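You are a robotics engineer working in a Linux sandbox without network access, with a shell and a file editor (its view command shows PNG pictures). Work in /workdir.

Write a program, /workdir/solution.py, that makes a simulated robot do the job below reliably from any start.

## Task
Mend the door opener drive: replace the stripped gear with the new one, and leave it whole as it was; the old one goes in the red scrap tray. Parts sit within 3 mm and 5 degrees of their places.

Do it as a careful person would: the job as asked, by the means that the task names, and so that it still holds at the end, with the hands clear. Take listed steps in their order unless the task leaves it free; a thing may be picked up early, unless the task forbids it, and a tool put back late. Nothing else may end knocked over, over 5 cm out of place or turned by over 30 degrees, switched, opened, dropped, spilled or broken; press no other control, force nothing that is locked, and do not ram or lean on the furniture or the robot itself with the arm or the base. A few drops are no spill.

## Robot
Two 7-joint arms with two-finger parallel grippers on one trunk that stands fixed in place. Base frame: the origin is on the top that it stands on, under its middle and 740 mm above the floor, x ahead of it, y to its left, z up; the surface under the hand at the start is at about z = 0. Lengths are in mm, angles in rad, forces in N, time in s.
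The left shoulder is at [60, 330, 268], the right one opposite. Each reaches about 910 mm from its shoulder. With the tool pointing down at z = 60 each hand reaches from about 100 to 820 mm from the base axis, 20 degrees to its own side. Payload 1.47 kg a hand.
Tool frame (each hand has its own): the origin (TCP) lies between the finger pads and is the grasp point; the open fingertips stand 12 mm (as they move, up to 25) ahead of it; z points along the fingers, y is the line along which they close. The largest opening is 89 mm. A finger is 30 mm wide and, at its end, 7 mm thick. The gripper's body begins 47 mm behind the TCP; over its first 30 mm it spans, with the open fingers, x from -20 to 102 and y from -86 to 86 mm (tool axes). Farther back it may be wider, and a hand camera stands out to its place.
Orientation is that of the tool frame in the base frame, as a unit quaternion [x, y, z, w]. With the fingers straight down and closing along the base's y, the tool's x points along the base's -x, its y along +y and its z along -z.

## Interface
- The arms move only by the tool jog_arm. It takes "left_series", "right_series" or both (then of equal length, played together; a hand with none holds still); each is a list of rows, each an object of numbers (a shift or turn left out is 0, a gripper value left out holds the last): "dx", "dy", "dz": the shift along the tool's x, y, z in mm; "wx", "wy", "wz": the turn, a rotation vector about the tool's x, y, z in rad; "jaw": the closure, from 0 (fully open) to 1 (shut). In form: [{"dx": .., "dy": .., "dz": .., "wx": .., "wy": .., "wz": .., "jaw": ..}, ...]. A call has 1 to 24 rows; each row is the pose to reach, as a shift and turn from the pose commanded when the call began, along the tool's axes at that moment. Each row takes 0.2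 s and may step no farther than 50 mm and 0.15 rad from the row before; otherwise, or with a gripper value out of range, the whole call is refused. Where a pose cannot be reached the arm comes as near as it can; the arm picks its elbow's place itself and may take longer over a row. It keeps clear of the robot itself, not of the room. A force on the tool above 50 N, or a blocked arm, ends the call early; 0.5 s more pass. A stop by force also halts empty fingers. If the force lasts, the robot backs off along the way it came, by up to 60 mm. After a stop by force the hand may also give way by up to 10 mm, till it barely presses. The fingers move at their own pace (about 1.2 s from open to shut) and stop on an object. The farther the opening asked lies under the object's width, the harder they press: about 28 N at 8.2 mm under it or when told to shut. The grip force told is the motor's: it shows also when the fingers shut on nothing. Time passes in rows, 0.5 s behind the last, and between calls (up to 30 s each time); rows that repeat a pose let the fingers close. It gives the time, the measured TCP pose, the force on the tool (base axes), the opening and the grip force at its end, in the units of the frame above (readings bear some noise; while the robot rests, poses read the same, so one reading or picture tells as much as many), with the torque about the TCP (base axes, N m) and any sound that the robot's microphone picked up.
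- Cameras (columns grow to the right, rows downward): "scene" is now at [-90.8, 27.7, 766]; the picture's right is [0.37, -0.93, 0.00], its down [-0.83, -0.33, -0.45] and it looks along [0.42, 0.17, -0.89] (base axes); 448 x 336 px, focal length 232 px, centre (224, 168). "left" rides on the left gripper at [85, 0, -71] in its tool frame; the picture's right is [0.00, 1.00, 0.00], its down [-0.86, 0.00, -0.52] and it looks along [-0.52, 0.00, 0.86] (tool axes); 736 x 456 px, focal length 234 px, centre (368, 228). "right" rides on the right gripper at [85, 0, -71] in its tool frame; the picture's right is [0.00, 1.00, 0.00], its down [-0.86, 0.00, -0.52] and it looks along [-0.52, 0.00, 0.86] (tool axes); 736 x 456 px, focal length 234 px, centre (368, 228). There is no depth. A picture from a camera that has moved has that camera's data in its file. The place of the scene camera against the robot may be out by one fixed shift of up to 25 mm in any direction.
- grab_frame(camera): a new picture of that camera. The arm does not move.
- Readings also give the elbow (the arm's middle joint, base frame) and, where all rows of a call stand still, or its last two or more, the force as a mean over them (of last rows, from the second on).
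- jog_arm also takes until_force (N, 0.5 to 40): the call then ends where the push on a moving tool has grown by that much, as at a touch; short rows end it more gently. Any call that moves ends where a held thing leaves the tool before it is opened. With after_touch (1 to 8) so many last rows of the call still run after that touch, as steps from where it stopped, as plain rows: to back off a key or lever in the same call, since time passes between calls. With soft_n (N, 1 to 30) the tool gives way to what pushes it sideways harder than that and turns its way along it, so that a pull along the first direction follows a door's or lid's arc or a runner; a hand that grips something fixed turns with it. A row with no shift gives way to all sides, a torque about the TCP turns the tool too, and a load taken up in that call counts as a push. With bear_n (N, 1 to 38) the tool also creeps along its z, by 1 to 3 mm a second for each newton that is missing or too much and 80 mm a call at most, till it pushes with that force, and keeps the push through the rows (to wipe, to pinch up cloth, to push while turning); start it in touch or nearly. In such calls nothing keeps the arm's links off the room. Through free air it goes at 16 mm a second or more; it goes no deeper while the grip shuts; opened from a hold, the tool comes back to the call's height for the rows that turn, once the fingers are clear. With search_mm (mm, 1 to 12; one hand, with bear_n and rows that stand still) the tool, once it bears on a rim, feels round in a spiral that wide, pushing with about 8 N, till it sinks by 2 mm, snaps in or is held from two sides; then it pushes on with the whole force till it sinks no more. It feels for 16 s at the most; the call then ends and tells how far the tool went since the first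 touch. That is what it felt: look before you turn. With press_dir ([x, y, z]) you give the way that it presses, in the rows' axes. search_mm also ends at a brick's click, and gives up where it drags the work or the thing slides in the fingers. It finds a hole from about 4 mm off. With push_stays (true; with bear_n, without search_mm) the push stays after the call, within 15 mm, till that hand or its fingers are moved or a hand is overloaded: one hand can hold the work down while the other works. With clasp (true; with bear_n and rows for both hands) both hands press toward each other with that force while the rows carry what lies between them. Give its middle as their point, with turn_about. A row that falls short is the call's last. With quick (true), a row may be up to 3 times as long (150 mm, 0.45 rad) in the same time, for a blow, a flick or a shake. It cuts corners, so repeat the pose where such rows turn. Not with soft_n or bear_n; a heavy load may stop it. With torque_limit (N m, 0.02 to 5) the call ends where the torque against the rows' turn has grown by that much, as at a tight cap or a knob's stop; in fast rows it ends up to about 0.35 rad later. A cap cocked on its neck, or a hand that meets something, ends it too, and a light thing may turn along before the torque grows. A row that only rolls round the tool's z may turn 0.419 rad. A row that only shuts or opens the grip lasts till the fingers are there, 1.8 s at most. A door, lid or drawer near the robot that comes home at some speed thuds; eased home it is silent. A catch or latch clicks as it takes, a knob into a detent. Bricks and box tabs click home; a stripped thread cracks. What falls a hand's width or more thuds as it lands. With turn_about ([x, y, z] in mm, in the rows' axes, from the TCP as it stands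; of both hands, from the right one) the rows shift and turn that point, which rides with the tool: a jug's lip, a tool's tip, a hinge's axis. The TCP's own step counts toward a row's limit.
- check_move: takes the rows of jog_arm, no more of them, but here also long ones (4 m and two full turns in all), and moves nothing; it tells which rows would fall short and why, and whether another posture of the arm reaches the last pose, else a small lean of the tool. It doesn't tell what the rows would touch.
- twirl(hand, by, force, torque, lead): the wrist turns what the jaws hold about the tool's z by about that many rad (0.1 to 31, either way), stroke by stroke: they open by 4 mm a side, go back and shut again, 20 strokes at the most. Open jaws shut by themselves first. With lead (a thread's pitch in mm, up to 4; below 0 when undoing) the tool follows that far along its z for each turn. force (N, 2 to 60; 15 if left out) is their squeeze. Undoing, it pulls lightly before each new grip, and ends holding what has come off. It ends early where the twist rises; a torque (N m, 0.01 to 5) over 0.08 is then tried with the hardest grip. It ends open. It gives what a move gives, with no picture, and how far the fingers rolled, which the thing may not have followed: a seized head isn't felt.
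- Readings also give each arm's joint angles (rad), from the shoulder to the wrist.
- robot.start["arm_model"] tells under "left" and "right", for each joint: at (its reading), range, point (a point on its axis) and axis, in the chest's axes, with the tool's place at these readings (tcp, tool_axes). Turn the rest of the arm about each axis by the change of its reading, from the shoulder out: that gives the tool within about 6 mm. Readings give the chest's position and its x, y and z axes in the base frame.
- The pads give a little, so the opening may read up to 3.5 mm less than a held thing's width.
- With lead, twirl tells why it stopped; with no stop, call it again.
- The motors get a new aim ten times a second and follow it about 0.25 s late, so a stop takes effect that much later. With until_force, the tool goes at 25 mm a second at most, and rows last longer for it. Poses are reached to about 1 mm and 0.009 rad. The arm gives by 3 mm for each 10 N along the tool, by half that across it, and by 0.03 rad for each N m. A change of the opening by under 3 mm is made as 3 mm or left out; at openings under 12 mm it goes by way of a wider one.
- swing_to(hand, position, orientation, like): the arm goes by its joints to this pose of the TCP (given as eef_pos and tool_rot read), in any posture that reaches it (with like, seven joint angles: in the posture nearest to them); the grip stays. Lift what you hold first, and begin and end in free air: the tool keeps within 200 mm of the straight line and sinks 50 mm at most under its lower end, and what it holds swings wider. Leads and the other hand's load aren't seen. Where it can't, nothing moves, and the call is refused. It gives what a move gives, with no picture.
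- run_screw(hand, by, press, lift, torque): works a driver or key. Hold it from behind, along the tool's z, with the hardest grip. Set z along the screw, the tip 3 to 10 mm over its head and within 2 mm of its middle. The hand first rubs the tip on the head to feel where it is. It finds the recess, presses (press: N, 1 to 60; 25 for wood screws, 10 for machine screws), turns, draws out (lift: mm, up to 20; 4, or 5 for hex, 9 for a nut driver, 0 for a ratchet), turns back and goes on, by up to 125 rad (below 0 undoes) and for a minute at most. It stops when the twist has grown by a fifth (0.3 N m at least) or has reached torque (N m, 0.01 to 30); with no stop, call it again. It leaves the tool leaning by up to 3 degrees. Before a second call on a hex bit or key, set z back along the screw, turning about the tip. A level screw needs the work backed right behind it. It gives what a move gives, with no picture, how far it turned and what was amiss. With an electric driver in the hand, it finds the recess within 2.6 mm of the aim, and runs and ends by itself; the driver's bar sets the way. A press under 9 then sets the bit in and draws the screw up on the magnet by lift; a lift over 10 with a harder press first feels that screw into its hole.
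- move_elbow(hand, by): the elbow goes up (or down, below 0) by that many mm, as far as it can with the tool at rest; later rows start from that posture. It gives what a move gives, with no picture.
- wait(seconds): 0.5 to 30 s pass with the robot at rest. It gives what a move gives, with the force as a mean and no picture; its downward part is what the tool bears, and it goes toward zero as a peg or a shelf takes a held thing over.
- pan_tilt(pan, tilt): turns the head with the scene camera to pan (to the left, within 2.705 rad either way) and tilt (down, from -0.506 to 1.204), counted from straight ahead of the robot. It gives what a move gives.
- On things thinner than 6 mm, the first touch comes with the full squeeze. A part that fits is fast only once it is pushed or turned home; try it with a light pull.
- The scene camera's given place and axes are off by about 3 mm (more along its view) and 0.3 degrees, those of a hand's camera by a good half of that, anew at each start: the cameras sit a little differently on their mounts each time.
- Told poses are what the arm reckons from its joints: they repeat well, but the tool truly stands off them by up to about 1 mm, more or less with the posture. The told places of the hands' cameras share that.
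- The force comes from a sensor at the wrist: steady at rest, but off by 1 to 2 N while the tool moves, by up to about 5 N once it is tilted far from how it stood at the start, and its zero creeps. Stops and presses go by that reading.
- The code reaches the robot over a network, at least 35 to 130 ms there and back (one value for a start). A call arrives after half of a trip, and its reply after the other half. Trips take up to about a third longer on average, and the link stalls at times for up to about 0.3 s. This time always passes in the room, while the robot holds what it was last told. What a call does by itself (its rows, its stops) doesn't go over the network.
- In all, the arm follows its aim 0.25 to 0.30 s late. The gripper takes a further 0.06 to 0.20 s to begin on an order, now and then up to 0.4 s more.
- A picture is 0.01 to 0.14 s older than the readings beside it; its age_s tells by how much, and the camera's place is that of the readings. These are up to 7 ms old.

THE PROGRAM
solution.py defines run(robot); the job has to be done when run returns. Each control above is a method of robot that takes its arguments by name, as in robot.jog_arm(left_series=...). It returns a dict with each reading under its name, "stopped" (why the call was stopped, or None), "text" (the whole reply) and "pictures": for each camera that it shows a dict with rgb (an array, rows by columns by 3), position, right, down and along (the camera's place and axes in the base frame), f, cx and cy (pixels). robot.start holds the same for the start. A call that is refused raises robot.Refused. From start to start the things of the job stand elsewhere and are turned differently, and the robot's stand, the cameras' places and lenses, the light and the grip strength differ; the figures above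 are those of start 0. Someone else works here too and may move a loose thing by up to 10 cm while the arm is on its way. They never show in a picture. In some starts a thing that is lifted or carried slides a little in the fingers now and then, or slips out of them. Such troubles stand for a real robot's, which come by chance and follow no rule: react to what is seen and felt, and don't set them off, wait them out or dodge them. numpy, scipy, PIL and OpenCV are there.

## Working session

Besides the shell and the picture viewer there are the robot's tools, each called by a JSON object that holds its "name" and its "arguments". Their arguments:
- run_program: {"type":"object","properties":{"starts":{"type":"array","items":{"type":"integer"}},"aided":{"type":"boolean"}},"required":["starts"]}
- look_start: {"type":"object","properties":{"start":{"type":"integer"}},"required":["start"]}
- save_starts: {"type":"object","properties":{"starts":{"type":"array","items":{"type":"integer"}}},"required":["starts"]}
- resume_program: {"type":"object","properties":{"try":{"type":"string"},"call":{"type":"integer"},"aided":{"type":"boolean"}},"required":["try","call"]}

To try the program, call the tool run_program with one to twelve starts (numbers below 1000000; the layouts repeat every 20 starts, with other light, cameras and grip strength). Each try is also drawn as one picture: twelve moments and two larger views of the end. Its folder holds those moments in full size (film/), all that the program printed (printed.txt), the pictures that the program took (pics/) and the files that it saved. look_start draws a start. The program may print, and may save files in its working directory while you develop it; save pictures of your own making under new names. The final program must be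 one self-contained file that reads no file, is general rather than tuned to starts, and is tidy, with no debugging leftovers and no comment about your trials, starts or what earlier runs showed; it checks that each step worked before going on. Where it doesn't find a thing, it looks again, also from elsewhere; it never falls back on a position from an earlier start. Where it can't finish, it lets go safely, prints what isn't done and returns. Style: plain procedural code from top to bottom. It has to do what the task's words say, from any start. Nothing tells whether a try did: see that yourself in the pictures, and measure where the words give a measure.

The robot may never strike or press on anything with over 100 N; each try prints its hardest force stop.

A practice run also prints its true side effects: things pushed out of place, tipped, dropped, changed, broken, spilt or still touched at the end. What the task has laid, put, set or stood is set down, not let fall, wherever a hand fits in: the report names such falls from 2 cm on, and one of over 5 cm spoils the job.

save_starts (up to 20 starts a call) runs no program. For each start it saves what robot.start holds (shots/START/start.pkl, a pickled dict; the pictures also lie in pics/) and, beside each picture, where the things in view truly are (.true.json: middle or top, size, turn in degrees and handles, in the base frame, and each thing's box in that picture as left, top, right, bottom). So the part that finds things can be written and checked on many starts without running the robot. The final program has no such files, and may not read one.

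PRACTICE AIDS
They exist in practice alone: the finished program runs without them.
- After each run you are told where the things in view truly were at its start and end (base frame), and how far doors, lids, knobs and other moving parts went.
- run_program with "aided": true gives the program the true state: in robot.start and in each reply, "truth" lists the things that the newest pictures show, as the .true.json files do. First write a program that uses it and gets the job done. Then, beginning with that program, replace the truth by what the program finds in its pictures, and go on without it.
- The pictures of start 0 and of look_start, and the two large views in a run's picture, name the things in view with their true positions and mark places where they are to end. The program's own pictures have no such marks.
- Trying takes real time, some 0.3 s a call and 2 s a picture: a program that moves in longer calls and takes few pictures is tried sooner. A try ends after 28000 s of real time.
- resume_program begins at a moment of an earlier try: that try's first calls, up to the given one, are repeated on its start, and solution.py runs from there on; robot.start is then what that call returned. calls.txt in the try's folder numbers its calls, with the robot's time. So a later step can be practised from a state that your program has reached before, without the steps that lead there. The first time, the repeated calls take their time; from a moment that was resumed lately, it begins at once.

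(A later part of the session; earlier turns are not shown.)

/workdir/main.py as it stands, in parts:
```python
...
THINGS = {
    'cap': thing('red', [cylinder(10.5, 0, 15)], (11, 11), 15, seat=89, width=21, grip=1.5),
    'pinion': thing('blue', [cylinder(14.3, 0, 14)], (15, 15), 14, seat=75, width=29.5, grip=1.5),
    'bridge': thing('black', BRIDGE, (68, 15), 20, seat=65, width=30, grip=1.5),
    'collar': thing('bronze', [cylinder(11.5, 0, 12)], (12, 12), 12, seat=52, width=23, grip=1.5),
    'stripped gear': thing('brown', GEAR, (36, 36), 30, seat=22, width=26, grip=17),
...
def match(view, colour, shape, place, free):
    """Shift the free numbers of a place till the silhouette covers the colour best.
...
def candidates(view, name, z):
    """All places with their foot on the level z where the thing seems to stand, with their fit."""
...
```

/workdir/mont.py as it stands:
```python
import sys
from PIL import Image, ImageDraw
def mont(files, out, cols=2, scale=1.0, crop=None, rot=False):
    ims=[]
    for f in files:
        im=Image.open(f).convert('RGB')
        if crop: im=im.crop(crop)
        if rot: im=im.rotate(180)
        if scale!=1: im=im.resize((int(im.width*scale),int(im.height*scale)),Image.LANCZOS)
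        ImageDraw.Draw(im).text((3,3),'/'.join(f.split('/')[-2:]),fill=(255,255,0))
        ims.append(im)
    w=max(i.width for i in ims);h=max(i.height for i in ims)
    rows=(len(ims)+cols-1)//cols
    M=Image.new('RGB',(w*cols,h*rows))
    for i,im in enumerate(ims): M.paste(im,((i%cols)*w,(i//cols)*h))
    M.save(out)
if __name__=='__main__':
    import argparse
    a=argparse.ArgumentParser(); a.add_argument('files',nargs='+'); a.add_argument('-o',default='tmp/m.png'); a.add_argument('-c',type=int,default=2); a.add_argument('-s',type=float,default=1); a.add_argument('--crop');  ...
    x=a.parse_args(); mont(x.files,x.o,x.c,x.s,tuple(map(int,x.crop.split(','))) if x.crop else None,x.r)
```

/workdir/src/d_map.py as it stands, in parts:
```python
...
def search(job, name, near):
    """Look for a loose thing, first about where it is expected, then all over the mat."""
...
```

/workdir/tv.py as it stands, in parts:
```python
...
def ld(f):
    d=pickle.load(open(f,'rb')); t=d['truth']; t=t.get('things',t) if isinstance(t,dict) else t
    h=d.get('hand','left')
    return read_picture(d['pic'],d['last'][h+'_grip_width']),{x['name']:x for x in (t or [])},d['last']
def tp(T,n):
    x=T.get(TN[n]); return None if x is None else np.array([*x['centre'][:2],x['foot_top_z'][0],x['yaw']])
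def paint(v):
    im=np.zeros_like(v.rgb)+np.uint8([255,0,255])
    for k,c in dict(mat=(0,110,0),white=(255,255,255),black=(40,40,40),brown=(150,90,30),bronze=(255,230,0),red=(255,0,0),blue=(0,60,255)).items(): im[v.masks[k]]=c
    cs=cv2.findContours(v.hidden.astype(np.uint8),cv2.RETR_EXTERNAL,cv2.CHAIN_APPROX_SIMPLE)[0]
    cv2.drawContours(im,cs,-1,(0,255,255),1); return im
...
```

{"name": "run_program", "arguments": {"starts": [40,42,43,44,45,46,49,53,55,58,59,51], "aided": true}}

```text
start 40: the program ran to its end; ended at 366 s after 212 calls; force stops 1, the hardest at 54 N; side effects: none; picture: runs/013_start40/film.png
truly, at the start (base frame, mm): new gear middle [361.0, 436.0, 15.0], turned 72.0 degrees; blue limit pinion middle [380.0, 250.0, 82.0], turned -90.0 degrees; bearing bridge middle [380.0, 250.0, 75.0], turned -90.0 degrees; red shaft cap middle [380.0, 250.0, 97.0], turned -90.0 degrees; stripped gear middle [380.0, 250.0, 37.0], turned -90.0 degrees; scrap tray top [261.0, -35.0, 4.0], turned -121.0 degrees; leaflet middle [641.0, 255.0, 133.0], turned -93.0 degrees; red scrap tray middle [261.0, -35.0, 13.0], turned -121.0 degrees
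truly, at the end (base frame, mm): new gear middle [380.0, 250.0, 37.0], turned 73.0 degrees; blue limit pinion middle [380.0, 250.0, 82.0], turned -90.0 degrees; bearing bridge middle [380.0, 250.0, 75.0], turned -90.0 degrees; red shaft cap middle [380.0, 250.0, 97.0], turned -90.0 degrees; stripped gear middle [262.0, -34.0, 19.0], turned -96.0 degrees; scrap tray top [261.0, -35.0, 4.0], turned -121.0 degrees; leaflet middle [641.0, 255.0, 133.0], turned -93.0 degrees; red scrap tray middle [261.0, -35.0, 13.0], turned -121.0 degrees
@28 the left arm did not get where it was sent: stopped in row 10 (left hand): the force on the tool passed its limit at 54 N (the readings are from after the stop); the commanded pose is now the measured one
The drive is mended, and the stripped gear lies in the tray.

start 42: the program ran to its end; ended at 368 s after 214 calls; force stops 0; side effects: none; picture: runs/013_start42/film.png
truly, at the start (base frame, mm): new gear middle [306.0, 555.0, 15.0], turned -43.0 degrees; blue limit pinion middle [280.0, 300.0, 82.0], turned -90.0 degrees; bearing bridge middle [280.0, 300.0, 75.0], turned -90.0 degrees; red shaft cap middle [280.0, 300.0, 97.0], turned -90.0 degrees; stripped gear middle [280.0, 300.0, 37.0], turned -90.0 degrees; scrap tray top [330.0, -58.0, 4.0], turned -124.0 degrees; red scrap tray middle [330.0, -58.0, 13.0], turned -124.0 degrees; leaflet middle [511.0, 302.0, 133.0], turned -83.0 degrees; ear defenders middle [550.0, 850.0, 41.0], turned -70.0 degrees
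truly, at the end (base frame, mm): new gear middle [280.0, 300.0, 37.0], turned -133.0 degrees; blue limit pinion middle [280.0, 300.0, 82.0], turned -91.0 degrees; bearing bridge middle [280.0, 300.0, 75.0], turned -90.0 degrees; red shaft cap middle [280.0, 300.0, 97.0], turned -91.0 degrees; stripped gear middle [330.0, -57.0, 19.0], turned -90.0 degrees; scrap tray top [330.0, -58.0, 4.0], turned -124.0 degrees; leaflet middle [511.0, 302.0, 133.0], turned -83.0 degrees; red scrap tray middle [330.0, -58.0, 13.0], turned -124.0 degrees
The drive is mended, and the stripped gear lies in the tray.

start 43: the program ran to its end; ended at 367 s after 210 calls; force stops 0; side effects: none; picture: runs/013_start43/film.png
truly, at the start (base frame, mm): new gear middle [338.0, 488.0, 15.0], turned -161.0 degrees; blue limit pinion middle [380.0, 300.0, 82.0], turned -90.0 degrees; bearing bridge middle [380.0, 300.0, 75.0], turned -90.0 degrees; red shaft cap middle [380.0, 300.0, 97.0], turned -90.0 degrees; stripped gear middle [380.0, 300.0, 37.0], turned -90.0 degrees; scrap tray top [434.0, -49.0, 4.0], turned -110.0 degrees; red scrap tray middle [434.0, -49.0, 13.0], turned -110.0 degrees; leaflet middle [595.0, 318.0, 133.0], turned -91.0 degrees
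truly, at the end (base frame, mm): new gear middle [380.0, 300.0, 37.0], turned -161.0 degrees; blue limit pinion middle [380.0, 299.0, 82.0], turned -89.0 degrees; bearing bridge middle [380.0, 300.0, 75.0], turned -90.0 degrees; red shaft cap middle [380.0, 300.0, 97.0], turned -89.0 degrees; stripped gear middle [437.0, -48.0, 19.0], turned -90.0 degrees; scrap tray top [434.0, -49.0, 4.0], turned -110.0 degrees; leaflet middle [595.0, 318.0, 133.0], turned -91.0 degrees; red scrap tray middle [434.0, -49.0, 13.0], turned -110.0 degrees
The drive is mended, and the stripped gear lies in the tray.

start 44: the program ran to its end; ended at 159 s after 104 calls; force stops 0; side effects: none; picture: runs/013_start44/film.png
truly, at the start (base frame, mm): new gear middle [181.0, 217.0, 15.0], turned 52.0 degrees; blue limit pinion middle [330.0, 150.0, 82.0], turned -90.0 degrees; bearing bridge middle [330.0, 150.0, 75.0], turned -90.0 degrees; red shaft cap middle [330.0, 150.0, 97.0], turned -90.0 degrees; stripped gear middle [330.0, 150.0, 37.0], turned -90.0 degrees; scrap tray top [343.0, -215.0, 4.0], turned -111.0 degrees; leaflet middle [548.0, 83.0, 133.0], turned -90.0 degrees; red scrap tray middle [343.0, -215.0, 13.0], turned -111.0 degrees
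truly, at the end (base frame, mm): new gear middle [181.0, 217.0, 15.0], turned 52.0 degrees; blue limit pinion middle [166.0, 87.0, 7.0], turned -102.0 degrees; bearing bridge middle [180.0, -49.0, 10.0], turned -108.0 degrees; stripped gear middle [343.0, -216.0, 19.0], turned -97.0 degrees; scrap tray top [343.0, -215.0, 4.0], turned -111.0 degrees; ear defenders middle [600.0, 700.0, 41.0], turned -70.0 degrees; red scrap tray middle [343.0, -215.0, 13.0], turned -111.0 degrees
@103 Stopped: the new gear lies where the hand cannot get at it. Not done: new gear to the shaft, collar to the shaft, bridge to the shaft, pinion to the shaft, cap to the shaft

start 45: the program ran to its end; ended at 406 s after 264 calls; force stops 0; side effects: none; picture: runs/013_start45/film.png
truly, at the start (base frame, mm): new gear middle [351.0, 359.0, 15.0], turned -125.0 degrees; blue limit pinion middle [330.0, 50.0, 82.0], turned -90.0 degrees; bearing bridge middle [330.0, 50.0, 75.0], turned -90.0 degrees; red shaft cap middle [330.0, 50.0, 97.0], turned -90.0 degrees; stripped gear middle [330.0, 50.0, 37.0], turned -90.0 degrees; scrap tray top [335.0, -312.0, 4.0], turned -56.0 degrees; leaflet middle [536.0, 170.0, 133.0], turned -87.0 degrees; red scrap tray middle [335.0, -312.0, 13.0], turned -56.0 degrees
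truly, at the end (base frame, mm): new gear middle [351.0, 359.0, 15.0], turned -125.0 degrees; blue limit pinion middle [300.0, 206.0, 7.0], turned -90.0 degrees; bearing bridge middle [179.0, -139.0, 10.0], turned -111.0 degrees; stripped gear middle [419.0, -200.0, 15.0], turned -90.0 degrees; scrap tray top [335.0, -312.0, 4.0], turned -56.0 degrees; red scrap tray middle [335.0, -312.0, 13.0], turned -56.0 degrees; leaflet middle [536.0, 170.0, 133.0], turned -87.0 degrees; hinge middle [647.0, -482.0, 4.0], turned -60.0 degrees
@262 Stopped: the stripped gear could not be brought to the tray. Not done: stripped gear to the tray, new gear to the shaft, collar to the shaft, bridge to the shaft, pinion to the shaft, cap to the shaft

start 46: the program ran to its end; ended at 362 s after 214 calls; force stops 0; side effects: none; picture: runs/013_start46/film.png
truly, at the start (base frame, mm): new gear middle [489.0, 219.0, 15.0], turned -77.0 degrees; blue limit pinion middle [380.0, 0.0, 82.0], turned -90.0 degrees; bearing bridge middle [380.0, 0.0, 75.0], turned -90.0 degrees; red shaft cap middle [380.0, 0.0, 97.0], turned -90.0 degrees; stripped gear middle [380.0, 0.0, 37.0], turned -90.0 degrees; scrap tray top [228.0, -202.0, 4.0], turned -70.0 degrees; leaflet middle [656.0, -75.0, 133.0], turned -90.0 degrees; red scrap tray middle [228.0, -202.0, 13.0], turned -70.0 degrees
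truly, at the end (base frame, mm): new gear middle [380.0, 0.0, 37.0], turned -77.0 degrees; blue limit pinion middle [381.0, 0.0, 82.0], turned -89.0 degrees; bearing bridge middle [380.0, 0.0, 75.0], turned -90.0 degrees; red shaft cap middle [380.0, 0.0, 97.0], turned -88.0 degrees; stripped gear middle [230.0, -200.0, 19.0], turned -106.0 degrees; scrap tray top [228.0, -202.0, 4.0], turned -70.0 degrees; leaflet middle [656.0, -75.0, 133.0], turned -90.0 degrees; red scrap tray middle [228.0, -202.0, 13.0], turned -70.0 degrees
The drive is mended, and the stripped gear lies in the tray.

start 49: the program ran to its end; ended at 381 s after 243 calls; force stops 0; side effects: none; picture: runs/013_start49/film.png
truly, at the start (base frame, mm): new gear middle [303.0, 529.0, 15.0], turned -7.0 degrees; blue limit pinion middle [330.0, 300.0, 82.0], turned -90.0 degrees; bearing bridge middle [330.0, 300.0, 75.0], turned -90.0 degrees; red shaft cap middle [330.0, 300.0, 97.0], turned -90.0 degrees; stripped gear middle [330.0, 300.0, 37.0], turned -90.0 degrees; scrap tray top [177.0, -9.0, 4.0], turned -76.0 degrees; leaflet middle [595.0, 320.0, 133.0], turned -92.0 degrees; red scrap tray middle [177.0, -9.0, 13.0], turned -76.0 degrees
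truly, at the end (base frame, mm): new gear middle [330.0, 300.0, 37.0], turned -8.0 degrees; blue limit pinion middle [330.0, 300.0, 82.0], turned -90.0 degrees; bearing bridge middle [330.0, 300.0, 75.0], turned -90.0 degrees; red shaft cap middle [330.0, 300.0, 97.0], turned -103.0 degrees; stripped gear middle [179.0, -7.0, 19.0], turned -111.0 degrees; scrap tray top [177.0, -9.0, 4.0], turned -76.0 degrees; leaflet middle [595.0, 320.0, 133.0], turned -92.0 degrees; red scrap tray middle [177.0, -9.0, 13.0], turned -76.0 degrees
@121 the collar slipped out of the fingers
@159 the bridge slipped out of the fingers
The drive is mended, and the stripped gear lies in the tray.

start 53: the program ran to its end; ended at 429 s after 240 calls; force stops 0; side effects: none; picture: runs/013_start53/film.png
truly, at the start (base frame, mm): new gear middle [181.0, 203.0, 15.0], turned 171.0 degrees; blue limit pinion middle [330.0, 200.0, 82.0], turned -90.0 degrees; bearing bridge middle [330.0, 200.0, 75.0], turned -90.0 degrees; red shaft cap middle [330.0, 200.0, 97.0], turned -90.0 degrees; stripped gear middle [330.0, 200.0, 37.0], turned -90.0 degrees; scrap tray top [169.0, 1.0, 4.0], turned -67.0 degrees; leaflet middle [589.0, 119.0, 133.0], turned -88.0 degrees; red scrap tray middle [169.0, 1.0, 13.0], turned -67.0 degrees
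truly, at the end (base frame, mm): new gear middle [330.0, 200.0, 37.0], turned 54.0 degrees; blue limit pinion middle [330.0, 200.0, 82.0], turned -90.0 degrees; bearing bridge middle [330.0, 200.0, 75.0], turned -90.0 degrees; red shaft cap middle [330.0, 200.0, 97.0], turned -90.0 degrees; stripped gear middle [171.0, 2.0, 19.0], turned -106.0 degrees; scrap tray top [169.0, 1.0, 4.0], turned -67.0 degrees; leaflet middle [589.0, 119.0, 133.0], turned -88.0 degrees; red scrap tray middle [169.0, 1.0, 13.0], turned -67.0 degrees
The drive is mended, and the stripped gear lies in the tray.

start 55: the program ran to its end; ended at 381 s after 262 calls; force stops 0; side effects: none; picture: runs/013_start55/film.png
truly, at the start (base frame, mm): new gear middle [469.0, 255.0, 15.0], turned -111.0 degrees; blue limit pinion middle [380.0, 0.0, 82.0], turned -90.0 degrees; bearing bridge middle [380.0, 0.0, 75.0], turned -90.0 degrees; red shaft cap middle [380.0, 0.0, 97.0], turned -90.0 degrees; stripped gear middle [380.0, 0.0, 37.0], turned -90.0 degrees; scrap tray top [261.0, -323.0, 4.0], turned -71.0 degrees; red scrap tray middle [261.0, -323.0, 13.0], turned -71.0 degrees; leaflet middle [654.0, 72.0, 133.0], turned -93.0 degrees
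truly, at the end (base frame, mm): new gear middle [469.0, 255.0, 15.0], turned -111.0 degrees; bronze thrust collar middle [194.0, -51.0, 6.0], turned -106.0 degrees; blue limit pinion middle [376.0, 161.0, 7.0], turned -90.0 degrees; bearing bridge middle [256.0, 160.0, 10.0], turned -90.0 degrees; red shaft cap middle [226.0, 11.0, 8.0], turned -97.0 degrees; stripped gear middle [225.0, -140.0, 15.0], turned -95.0 degrees; scrap tray top [261.0, -323.0, 4.0], turned -71.0 degrees; red scrap tray middle [261.0, -323.0, 13.0], turned -71.0 degrees
@95 the stripped gear slipped out of the fingers
@260 Stopped: the stripped gear could not be brought to the tray. Not done: stripped gear to the tray, new gear to the shaft, collar to the shaft, bridge to the shaft, pinion to the shaft, cap to the shaft

start 58: the program ran to its end; ended at 227 s after 139 calls; force stops 0; side effects: none; picture: runs/013_start58/film.png
truly, at the start (base frame, mm): new gear middle [214.0, 49.0, 15.0], turned 126.0 degrees; blue limit pinion middle [330.0, 150.0, 82.0], turned -90.0 degrees; bearing bridge middle [330.0, 150.0, 75.0], turned -90.0 degrees; red shaft cap middle [330.0, 150.0, 97.0], turned -90.0 degrees; stripped gear middle [330.0, 150.0, 37.0], turned -90.0 degrees; scrap tray top [333.0, -171.0, 4.0], turned -55.0 degrees; leaflet middle [559.0, 222.0, 133.0], turned -81.0 degrees; red scrap tray middle [333.0, -171.0, 13.0], turned -55.0 degrees
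truly, at the end (base frame, mm): new gear middle [330.0, 150.0, 37.0], turned 127.0 degrees; bronze thrust collar middle [330.0, 150.0, 58.0], turned -91.0 degrees; blue limit pinion middle [315.0, 339.0, 7.0], turned -90.0 degrees; bearing bridge middle [165.0, -96.0, 10.0], turned -111.0 degrees; red shaft cap middle [310.0, 278.0, 8.0], turned 50.0 degrees; stripped gear middle [332.0, -172.0, 19.0], turned -97.0 degrees; scrap tray top [333.0, -171.0, 4.0], turned -55.0 degrees; leaflet middle [559.0, 222.0, 133.0], turned -81.0 degrees; red scrap tray middle [333.0, -171.0, 13.0], turned -55.0 degrees
@25 the cap slipped out of the fingers
@89 the new gear is no longer where it was
@137 Stopped: the bridge lies where the hand cannot get at it. Not done: bridge to the shaft, pinion to the shaft, cap to the shaft

start 59: the program ran to its end; ended at 387 s after 297 calls; force stops 0; side effects: none; picture: runs/013_start59/film.png
truly, at the start (base frame, mm): new gear middle [213.0, 244.0, 15.0], turned 102.0 degrees; blue limit pinion middle [380.0, 100.0, 82.0], turned -90.0 degrees; bearing bridge middle [380.0, 100.0, 75.0], turned -90.0 degrees; red shaft cap middle [380.0, 100.0, 97.0], turned -90.0 degrees; stripped gear middle [380.0, 100.0, 37.0], turned -90.0 degrees; scrap tray top [273.0, -198.0, 4.0], turned -99.0 degrees; leaflet middle [649.0, 159.0, 133.0], turned -93.0 degrees; red scrap tray middle [273.0, -198.0, 13.0], turned -99.0 degrees
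truly, at the end (base frame, mm): new gear middle [380.0, 100.0, 37.0], turned 177.0 degrees; blue limit pinion middle [376.0, 252.0, 7.0], turned -90.0 degrees; bearing bridge middle [197.0, -17.0, 10.0], turned -103.0 degrees; stripped gear middle [276.0, -196.0, 19.0], turned -103.0 degrees; scrap tray top [273.0, -198.0, 4.0], turned -99.0 degrees; red scrap tray middle [273.0, -198.0, 13.0], turned -99.0 degrees
@138 the collar is no longer where it was
@149 the collar is no longer where it was
@174 the collar is no longer where it was
@186 the collar is no longer where it was
@211 the collar is no longer where it was
@222 the collar is no longer where it was
@246 the collar is no longer where it was
@257 the collar is no longer where it was
@283 the collar is no longer where it was
@295 the collar is no longer where it was
@295 Stopped: the collar could not be brought to the shaft. Not done: collar to the shaft, bridge to the shaft, pinion to the shaft, cap to the shaft

start 51: the program ran to its end; ended at 171 s after 109 calls; force stops 0; side effects: none; picture: runs/013_start51/film.png
truly, at the start (base frame, mm): new gear middle [287.0, 279.0, 15.0], turned 67.0 degrees; blue limit pinion middle [330.0, 50.0, 82.0], turned -90.0 degrees; bearing bridge middle [330.0, 50.0, 75.0], turned -90.0 degrees; red shaft cap middle [330.0, 50.0, 97.0], turned -90.0 degrees; stripped gear middle [330.0, 50.0, 37.0], turned -90.0 degrees; scrap tray top [235.0, -246.0, 4.0], turned -102.0 degrees; leaflet middle [607.0, 45.0, 133.0], turned -88.0 degrees; red scrap tray middle [235.0, -246.0, 13.0], turned -102.0 degrees
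truly, at the end (base frame, mm): new gear middle [287.0, 279.0, 15.0], turned 67.0 degrees; bearing bridge middle [390.0, 341.0, 10.0], turned -90.0 degrees; stripped gear middle [236.0, -245.0, 19.0], turned -108.0 degrees; scrap tray top [235.0, -246.0, 4.0], turned -102.0 degrees; ear defenders middle [600.0, 600.0, 41.0], turned -70.0 degrees; red scrap tray middle [235.0, -246.0, 13.0], turned -102.0 degrees
@108 Stopped: the new gear lies where the hand cannot get at it. Not done: new gear to the shaft, collar to the shaft, bridge to the shaft, pinion to the shaft, cap to the shaft
```

```bash
cd /workdir
sh() { echo "--- $1"; awk -v a=$2 -v b=$3 '{n=$1+0} n>=a{p=1} n>b{exit} p' runs/013_start$1/log.txt | cut -c1-${4:-170}; }
sh 40 20 32; sh 44 84 88 230; sh 44 100 104 230; sh 51 88 108 200 | awk 'NR%3==1'; sh 58 22 32;  sh 58 84 92; sh 58 135 138 230; sh 59 132 140
```

```text
--- 40
20 24.1 travel<take_off_shaft l [381.4 251.7 151.3] F [-0.1  0.1  0.2] w 38.9  
21 26.8 lower<grasp<take_off_shaft l [380.7 252.3 114.8] F [0.  0.1 0. ] w 38.9  
22 28.2 jaws<grasp<take_off_shaft l [380.2 252.4 114.7] F [-2.   0.1  0.2] w 20.8  
23 30.6 take_off_shaft l [380.6 251.9 131.7] F [0.1 0.1 0. ] w 20.8  pop
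24 31.9 rise<take_off_shaft l [380.5 251.6 151.9] F [0.2 0.2 0.4] w 20.8  
   spot [225. 130.]
25 34.5 travel<set_down<put_on_mat l [225.2 130.  151.9] F [ 0.   0.  -0.1] w 20.8  
26 PIC _peek<<lambda> true [225.0, 128.0, 134.0] [127.0, 142.0] tilt 0 yaw -90.0  INHAND [-0.2 -2.   0.8]
27 40.1 lower<set_down<put_on_mat l [225.1 130.2  58.3] F [-0.1 -0.1 -0.1] w 20.8  
28 42.9 lower<set_down<put_on_mat l [225.  129.9  25.6] F [-0.3  0.   0. ] w 20.8 stopped in row 10 (left hand): the force on the tool passed its limit at 54 N (the readi
!! Setback the left arm did not get where it was sent: stopped in row 10 (left hand): the force on the tool passed its limit at 54 N (the readings are from after the stop
29 PIC _peek true [225.0, 128.0, 8.0] [0.0, 15.0] tilt 0 yaw -90.0  INHAND [ 0.  -1.9  0.1]
30 46.9 rise<recover l [225.1 130.  151.8] F [-0.2 -0.1 -0.2] w 20.8  
   spot [225. 130.]
31 47.8 travel<set_down<put_on_mat l [225.3 129.9 151.9] F [-0.1  0.  -0.2] w 20.8  
32 PIC _peek<<lambda> true [225.0, 128.0, 134.0] [127.0, 142.0] tilt 0 yaw -90.0  INHAND [-0.3 -1.9  0.8]
--- 44
84 PIC search true [343.0, -216.0, 19.0] [4.0, 34.0] tilt 0 yaw -97.0  
   seen stripped gear [ 342.6 -219.8    4.    12.8]
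== new gear shaft
85 152.1 travel<use_hand<take_off_mat l [ 342.5 -218.5  321.1] F [ 0.2 -0.5 -0.3] w 44.1  
86 157.9 travel<use_hand<take_off_mat l [327.3 519.  321.4] F [ 0.1 -0.8 -0.1] w 44.1  
87 check right hand would fall short: row 14, 15, 16, 17, 18, 19, 20 (row 14: the arm would meet the other arm; short by 13.0 mm and 0.0 rad; another posture of the arm 
88 check right hand would fall short: row 11, 12, 13, 14, 15, 16, 17, 18, 19, 20 (row 11: the arm would meet the other arm; short by 22.0 mm and 0.0 rad; another posture
--- 44
100 check right hand would fall short: row 13, 14, 15, 16, 17, 18, 19, 20 (row 13: the arm would meet the other arm; short by 17.0 mm and 0.0 rad; no clear posture reache
101 check right hand would fall short: row 13, 14, 15, 16, 17, 18, 19, 20 (row 13: the arm would meet the other arm; short by 24.0 mm and 0.0 rad; another posture of the 
102 check right hand would fall short: row 10, 11, 12, 13, 14, 15, 16, 17, 18, 19, 20 (row 10: the arm would meet the other arm; short by 26.0 mm and 0.0 rad; another pos
103 check right hand would fall short: row 10, 11, 12, 13, 14, 15, 16, 17, 18, 19, 20 (row 10: the arm would meet the other arm; short by 18.0 mm and 0.0 rad; another pos
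!! Unfinished the new gear lies where the hand cannot get at it
104 PIC  true [181.0, 217.0, 15.0] [0.0, 30.0] tilt 0 yaw 52.0  
END cap None
END pinion None
END bridge ([180.0, -49.0, 10.0], [0.0, 20.0], 0, -108.0)
END collar None
END new gear ([181.0, 217.0, 15.0], [0.0, 30.0], 0, 52.0)
END stripped gear ([343.0, -216.0, 19.0], [4.0, 34.0], 0, -97.0)
--- 51
== new gear shaft
91 check right hand would fall short: row 8 (row 8: the arm is stretched; short by 8.0 mm and 0.0 rad; another posture of the arm reaches the last pose)
94 check right hand would fall short: row 8 (row 8: the arm is stretched; short by 8.0 mm and 0.0 rad; another posture of the arm reaches the last pose)
97 check right hand would fall short: row 8 (row 8: the arm is stretched; short by 8.0 mm and 0.0 rad; another posture of the arm reaches the last pose)
100 check right hand would fall short: row 8 (row 8: the arm is stretched; short by 8.0 mm and 0.017 rad; another posture of the arm reaches the last pose)
103 check right hand would fall short: row 8 (row 8: the arm is stretched; short by 8.0 mm and 0.017 rad; another posture of the arm reaches the last pose)
106 check right hand would fall short: row 8 (row 8: the arm is stretched; short by 8.0 mm and 0.017 rad; another posture of the arm reaches the last pose)
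!! Unfinished the new gear lies where the hand cannot get at it
--- 58
22 28.5 jaws<grasp<take_off_shaft l [329.8 151.1 115.3] F [2.4 0.  0.1] w 20.8  
23 30.9 take_off_shaft l [329.1 150.7 131.4] F [ 0.4 -0.2 -0.2] w 20.8  pop
24 32.0 rise<take_off_shaft l [329.6 151.  152.5] F [ 0.3  0.  -0.2] w 20.8  
   spot [315. 310.]
25 34.3 travel<set_down<put_on_mat l [315.4 300.4 152.1] F [ 0.1 -0.1  0. ] w 0.0 stopped in row 8 (left hand): the held thing left the tool; the commanded pose is now th
!! Setback the cap slipped out of the fingers
26 PIC _peek true [310.0, 278.0, 8.0] [0.0, 15.0] tilt 180 yaw 50.0  INHAND [  -5.4  -22.4 -125.8]
27 35.8 jaws<recover l [315.4 300.3 152.1] F [ 0.1 -0.2  0. ] w 38.7  
28 36.5 travel<search<recover l [315.4 300.3 152.1] F [ 0.1 -0.4 -0.1] w 38.7  
29 PIC search<recover true [310.0, 278.0, 8.0] [0.0, 15.0] tilt 180 yaw 50.0  
   seen cap [309.5 276.6   0.   89.9]
== pinion mat
30 39.1 travel<take_off_shaft l [329.9 151.1 151.5] F [ 0.2 -0.3 -0.1] w 46.7  
31 42.3 lower<grasp<take_off_shaft l [329.8 151.  101.6] F [ 0.1 -0.6 -0.1] w 46.7  
32 44.5 jaws<grasp<take_off_shaft l [329.8 150.7 101.4] F [0.9 1.1 0. ] w 29.6  
--- 58
84 150.6 travel<take_off_mat l [211.2  43.2 151.7] F [-0.1 -0.3 -0.3] w 44.0  
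85 151.4 settle<travel<take_off_mat l [210.1  43.3 152.6] F [ 0.6 -0.1  0. ] w 44.0  
86 PIC take_off_mat true [214.0, 49.0, 15.0] [0.0, 30.0] tilt 0 yaw 126.0  
   seen new gear [213.7  50.5   0.   55.4]
87 152.3 take_off_mat l [213.5  51.  152.7] F [ 0.3 -0.3  0. ] w 44.0  
88 157.1 lower<take_off_mat l [213.1  51.5  69.1] F [ 0.3  0.  -0.1] w 44.0  
89 PIC take_off_mat true [202.0, 107.0, 15.0] [0.0, 30.0] tilt 0 yaw 124.0  
   seen new gear [198.4 112.4   0.  105.5]
!! Setback the new gear is no longer where it was
90 PIC _peek true [202.0, 107.0, 15.0] [0.0, 30.0] tilt 0 yaw 124.0  
91 158.1 jaws<recover l [213.2  51.3  69.4] F [0.5 0.1 0. ] w 44.0  
92 159.7 rise<recover l [213.3  51.2 152.4] F [ 0.5 -0.1 -0.1] w 44.0  
--- 58
135 223.5 jaws<let_go<put_on_shaft l [330.  150.4  78.9] F [ 0.4  0.1 -0.2] w 40.8  
136 224.9 rise<put_on_shaft l [329.1 150.5 152.8] F [ 0.3 -0.1  0.3] w 40.8  
== bridge shaft
137 check left hand would fall short: row 8, 9, 10, 11, 12, 13, 14, 15, 16, 17, 18, 19, 20 (row 8: the arm would meet the robot's body; short by 12.0 mm and 1.833 rad; an
!! Unfinished the bridge lies where the hand cannot get at it
138 226.8 rise l [329.3 151.2 260.3] F [ 0.5 -0.2 -0.2] w 40.8  
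--- 59
132 246.4 lower<put_on_shaft l [380.   96.3  63.7] F [-0.3 -0.2  1. ] w 26.0 TOUCH 
133 PIC _peek<put_on_shaft true [380.0, 100.0, 37.0] [22.0, 52.0] tilt 0 yaw 177.0  INHAND [0.  3.7 0. ]
134 247.7 jaws<let_go<put_on_shaft l [380.   96.4  63.7] F [ 0.3 -0.3  0.3] w 44.0  
135 249.5 rise<put_on_shaft l [379.3  96.1 152.1] F [-0.1 -0.3  0.1] w 44.0  
== collar shaft
   yaw -90.0
137 251.6 travel<take_off_mat l [374.7 325.  151.6] F [ 0.3  0.1 -0.3] w 41.2  
138 PIC take_off_mat true [375.0, 327.0, 6.0] [0.0, 12.0] tilt 0 yaw -90.0  
   seen collar None
!! Setback the collar is no longer where it was
139 PIC _peek true [375.0, 327.0, 6.0] [0.0, 12.0] tilt 0 yaw -90.0  
140 252.6 jaws<recover l [375.1 324.4 151.9] F [ 0.1 -0.3 -0.1] w 40.8  
```

```bash
cd /workdir; sh() { echo "--- $1"; awk -v a=$2 -v b=$3 '{n=$1+0} n>=a{p=1} n>b{exit} p' runs/013_start$1/log.txt | cut -c1-${4:-170}; }
sh 49 117 126; sh 49 155 164; sh 55 92 99; echo; grep -H INHAND runs/013*/log.txt | python3 -c "
import sys,re,numpy as np
for l in sys.stdin:
    v=np.array(re.search(r'INHAND \[(.*)\]',l).group(1).split(),float); t=float(re.search(r'tilt (\S+)',l).group(1))
    if abs(v[2])>2.2 or np.hypot(v[0],v[1])>3.5 or t>1: print(l[9:170].rstrip())
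" | head -40; grep -h "ahead" runs/013*/log.txt | awk '{print $2}' | sort -n | tr '\n' ' '; echo; grep -h "put_on_shaft" runs/013*/log.txt | grep -v PIC | awk '{print $3}' | sort | uniq -c
```

```text
--- 49
117 202.0 settle<grasp<take_off_mat l [390.6 443.6  51.8] F [ 0.  -0.1  0.1] w 40.8  
118 204.0 lower<grasp<take_off_mat l [391.1 443.8  26.6] F [ 0.  -0.1  0.3] w 40.8  
119 205.4 jaws<grasp<take_off_mat l [391.1 443.8  26.7] F [0.1 0.  0.3] w 22.8  
120 PIC take_off_mat true [391.0, 446.0, 6.0] [0.0, 12.0] tilt 0 yaw -91.0  INHAND [-0.1  2.2  0. ]
121 207.0 rise<take_off_mat l [390.1 443.8  67.9] F [-0.1  0.1  0.1] w 0.0 stopped in row 6 (left hand): the held thing left the tool; the commanded pose is now the measu
!! Setback the collar slipped out of the fingers
122 PIC _peek true [390.0, 446.0, 6.0] [0.0, 12.0] tilt 0 yaw -98.0  INHAND [ -0.1   2.2 -41.2]
123 208.5 jaws<recover l [390.3 443.8  68. ] F [0.  0.1 0. ] w 40.8  
124 210.1 rise<recover l [390.1 443.8 151.9] F [0.  0.3 0.1] w 40.8  
125 210.9 travel<search<recover l [390.1 443.9 152.1] F [-0.1  0.2  0. ] w 40.8  
126 PIC search<recover true [390.0, 446.0, 6.0] [0.0, 12.0] tilt 0 yaw -98.0  
   seen collar [391.5 444.8   0.   90.1]
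   yaw -90.0
--- 49
155 257.1 lower<grasp<take_off_mat l [406.7 -51.   26.3] F [0.1 0.1 0.1] w 47.6  
156 258.5 jaws<grasp<take_off_mat l [406.6 -51.1  26.5] F [ 0.1 -0.1  0.7] w 30.0  
157 PIC take_off_mat true [407.0, -50.0, 10.0] [0.0, 20.0] tilt 0 yaw -90.0  INHAND [0.4 1.1 0. ]
158 262.5 rise<take_off_mat l [405.7 -51.3 152.4] F [ 0.3 -0.1 -0.4] w 30.0  
   ahead -0.2 drop 26.5
159 263.6 travel<put_on_shaft l [392.1  16.  152.6] F [ 0.3  0.  -0.1] w 0.0 stopped in row 4 (left hand): the held thing left the tool; the commanded pose is now the mea
!! Setback the bridge slipped out of the fingers
160 PIC _peek true [403.0, -23.0, 10.0] [0.0, 20.0] tilt 0 yaw -89.0  INHAND [  10.9  -39.  -126.1]
161 265.1 jaws<recover l [392.1  16.1 152.5] F [ 0.2 -0.1  0.1] w 47.2  
162 265.9 travel<search<recover l [392.1  16.1 152.5] F [ 0.1 -0.1  0.1] w 47.2  
163 PIC search<recover true [403.0, -23.0, 10.0] [0.0, 20.0] tilt 0 yaw -89.0  
   seen bridge [402.8 -24.8   0.   90.8]
   yaw -89.24637242432999
--- 55
92 157.0 lower<grasp<take_off_mat l [ 225.2 -140.7   42.3] F [-0.6  0.   0.2] w 44.1  
93 158.3 jaws<grasp<take_off_mat l [ 225.  -140.7   42.4] F [-0.3  0.2  0.6] w 26.1  
94 PIC take_off_mat true [226.0, -140.0, 15.0] [0.0, 30.0] tilt 0 yaw -105.0  INHAND [1.  0.7 0. ]
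95 160.6 rise<take_off_mat l [ 225.2 -140.5  102.4] F [-0.1  0.5  0.1] w 0.0 stopped in row 8 (left hand): the held thing left the tool; the commanded pose is now the mea
!! Setback the stripped gear slipped out of the fingers
96 PIC _peek true [224.0, -140.0, 15.0] [0.0, 30.0] tilt 0 yaw -104.0  INHAND [ -1.2   0.5 -60. ]
97 162.0 jaws<recover l [ 225.  -140.4  102.2] F [-0.2  0.2  0.3] w 43.2  
98 163.2 rise<recover l [ 225.7 -139.9  152.4] F [-0.4  0.2  0.3] w 43.2  
99 163.9 travel<search<recover l [ 225.5 -140.2  152.3] F [-0.4  0.1  0.2] w 43.2  

start49/log.txt:51 PIC _peek<<lambda> true [406.0, -50.0, 131.0] [121.0, 141.0] tilt 0 yaw -90.0  INHAND [ 1.  -0.2 -2.7]
start49/log.txt:54 PIC _peek<set_down true [406.0, -50.0, 10.0] [0.0, 20.0] tilt 0 yaw -90.0  INHAND [ 0.8 -0.5 -2.6]
start49/log.txt:122 PIC _peek true [390.0, 446.0, 6.0] [0.0, 12.0] tilt 0 yaw -98.0  INHAND [ -0.1   2.2 -41.2]
start49/log.txt:160 PIC _peek true [403.0, -23.0, 10.0] [0.0, 20.0] tilt 0 yaw -89.0  INHAND [  10.9  -39.  -126.1]
start55/log.txt:96 PIC _peek true [224.0, -140.0, 15.0] [0.0, 30.0] tilt 0 yaw -104.0  INHAND [ -1.2   0.5 -60. ]
start58/log.txt:26 PIC _peek true [310.0, 278.0, 8.0] [0.0, 15.0] tilt 180 yaw 50.0  INHAND [  -5.4  -22.4 -125.8]
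start59/log.txt:106 PIC take_off_mat true [213.0, 244.0, 15.0] [0.0, 30.0] tilt 0 yaw 102.0  INHAND [3.5 0.3 0. ]
start59/log.txt:131 PIC _peek<<lambda> true [380.0, 100.0, 126.0] [111.0, 141.0] tilt 0 yaw 177.0  INHAND [0.2 3.5 0.2]
start59/log.txt:133 PIC _peek<put_on_shaft true [380.0, 100.0, 37.0] [22.0, 52.0] tilt 0 yaw 177.0  INHAND [0.  3.7 0. ]
-1.7 -1.7 -1.3 -1.1 -0.8 -0.7 -0.7 -0.5 -0.5 -0.5 -0.4 -0.4 -0.3 -0.2 -0.2 -0.2 -0.1 -0.1 -0.0 0.0 0.0 0.1 0.1 0.2 0.2 0.2 0.3 0.3 0.3 0.3 0.4 0.5 0.5 0.5 0.6 0.6 0.6 0.7 0.8 0.9 0.9 1.1 1.3 1.3 1.4 1.5 1.5 1.5 1.6 1.6 1.7 2.2 2.4 
     33 jaws<let_go<put_on_shaft
     12 jaws<press_home<put_on_shaft
     12 lower<press_home<put_on_shaft
     38 lower<put_on_shaft
     95 press_home<put_on_shaft
     30 put_on_shaft
     12 rise<press_home<put_on_shaft
     33 rise<put_on_shaft
      1 settle<press_home<put_on_shaft
      8 settle<travel<put_on_shaft
     34 travel<put_on_shaft
```

```bash
cd /workdir
python3 mont.py runs/013_start59/{v138,v139}.png runs/013_start58/{v026,v029}.png -o tmp/m.png -c 4 -s 3 --crop 300,110,450,260; cat > tmp/t4.py <<'E'
import sys; sys.path.insert(0,'.')
from tv import *
v,T,l=ld('runs/013_start59/v138.pkl'); print(candidates(v,'collar',0)[:3], match(v,'bronze',THINGS['collar'].shape,tp(T,'collar'),[0,1]))
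a=cv2.imread('tmp/m.png'); b=cv2.resize(paint(v)[110:260,300:450,::-1],None,fx=3,fy=3,interpolation=cv2.INTER_NEAREST); a[:,450:900]=b; cv2.imwrite('tmp/m.png',a)
E
python3 tmp/t4.py
```

```text
[(array([377.2, 324.9,   0. , 135.4]), np.float64(0.6390995545925123))] (array([377.3, 325. ,   0. , -90. ]), np.float64(0.638594802694899))
```

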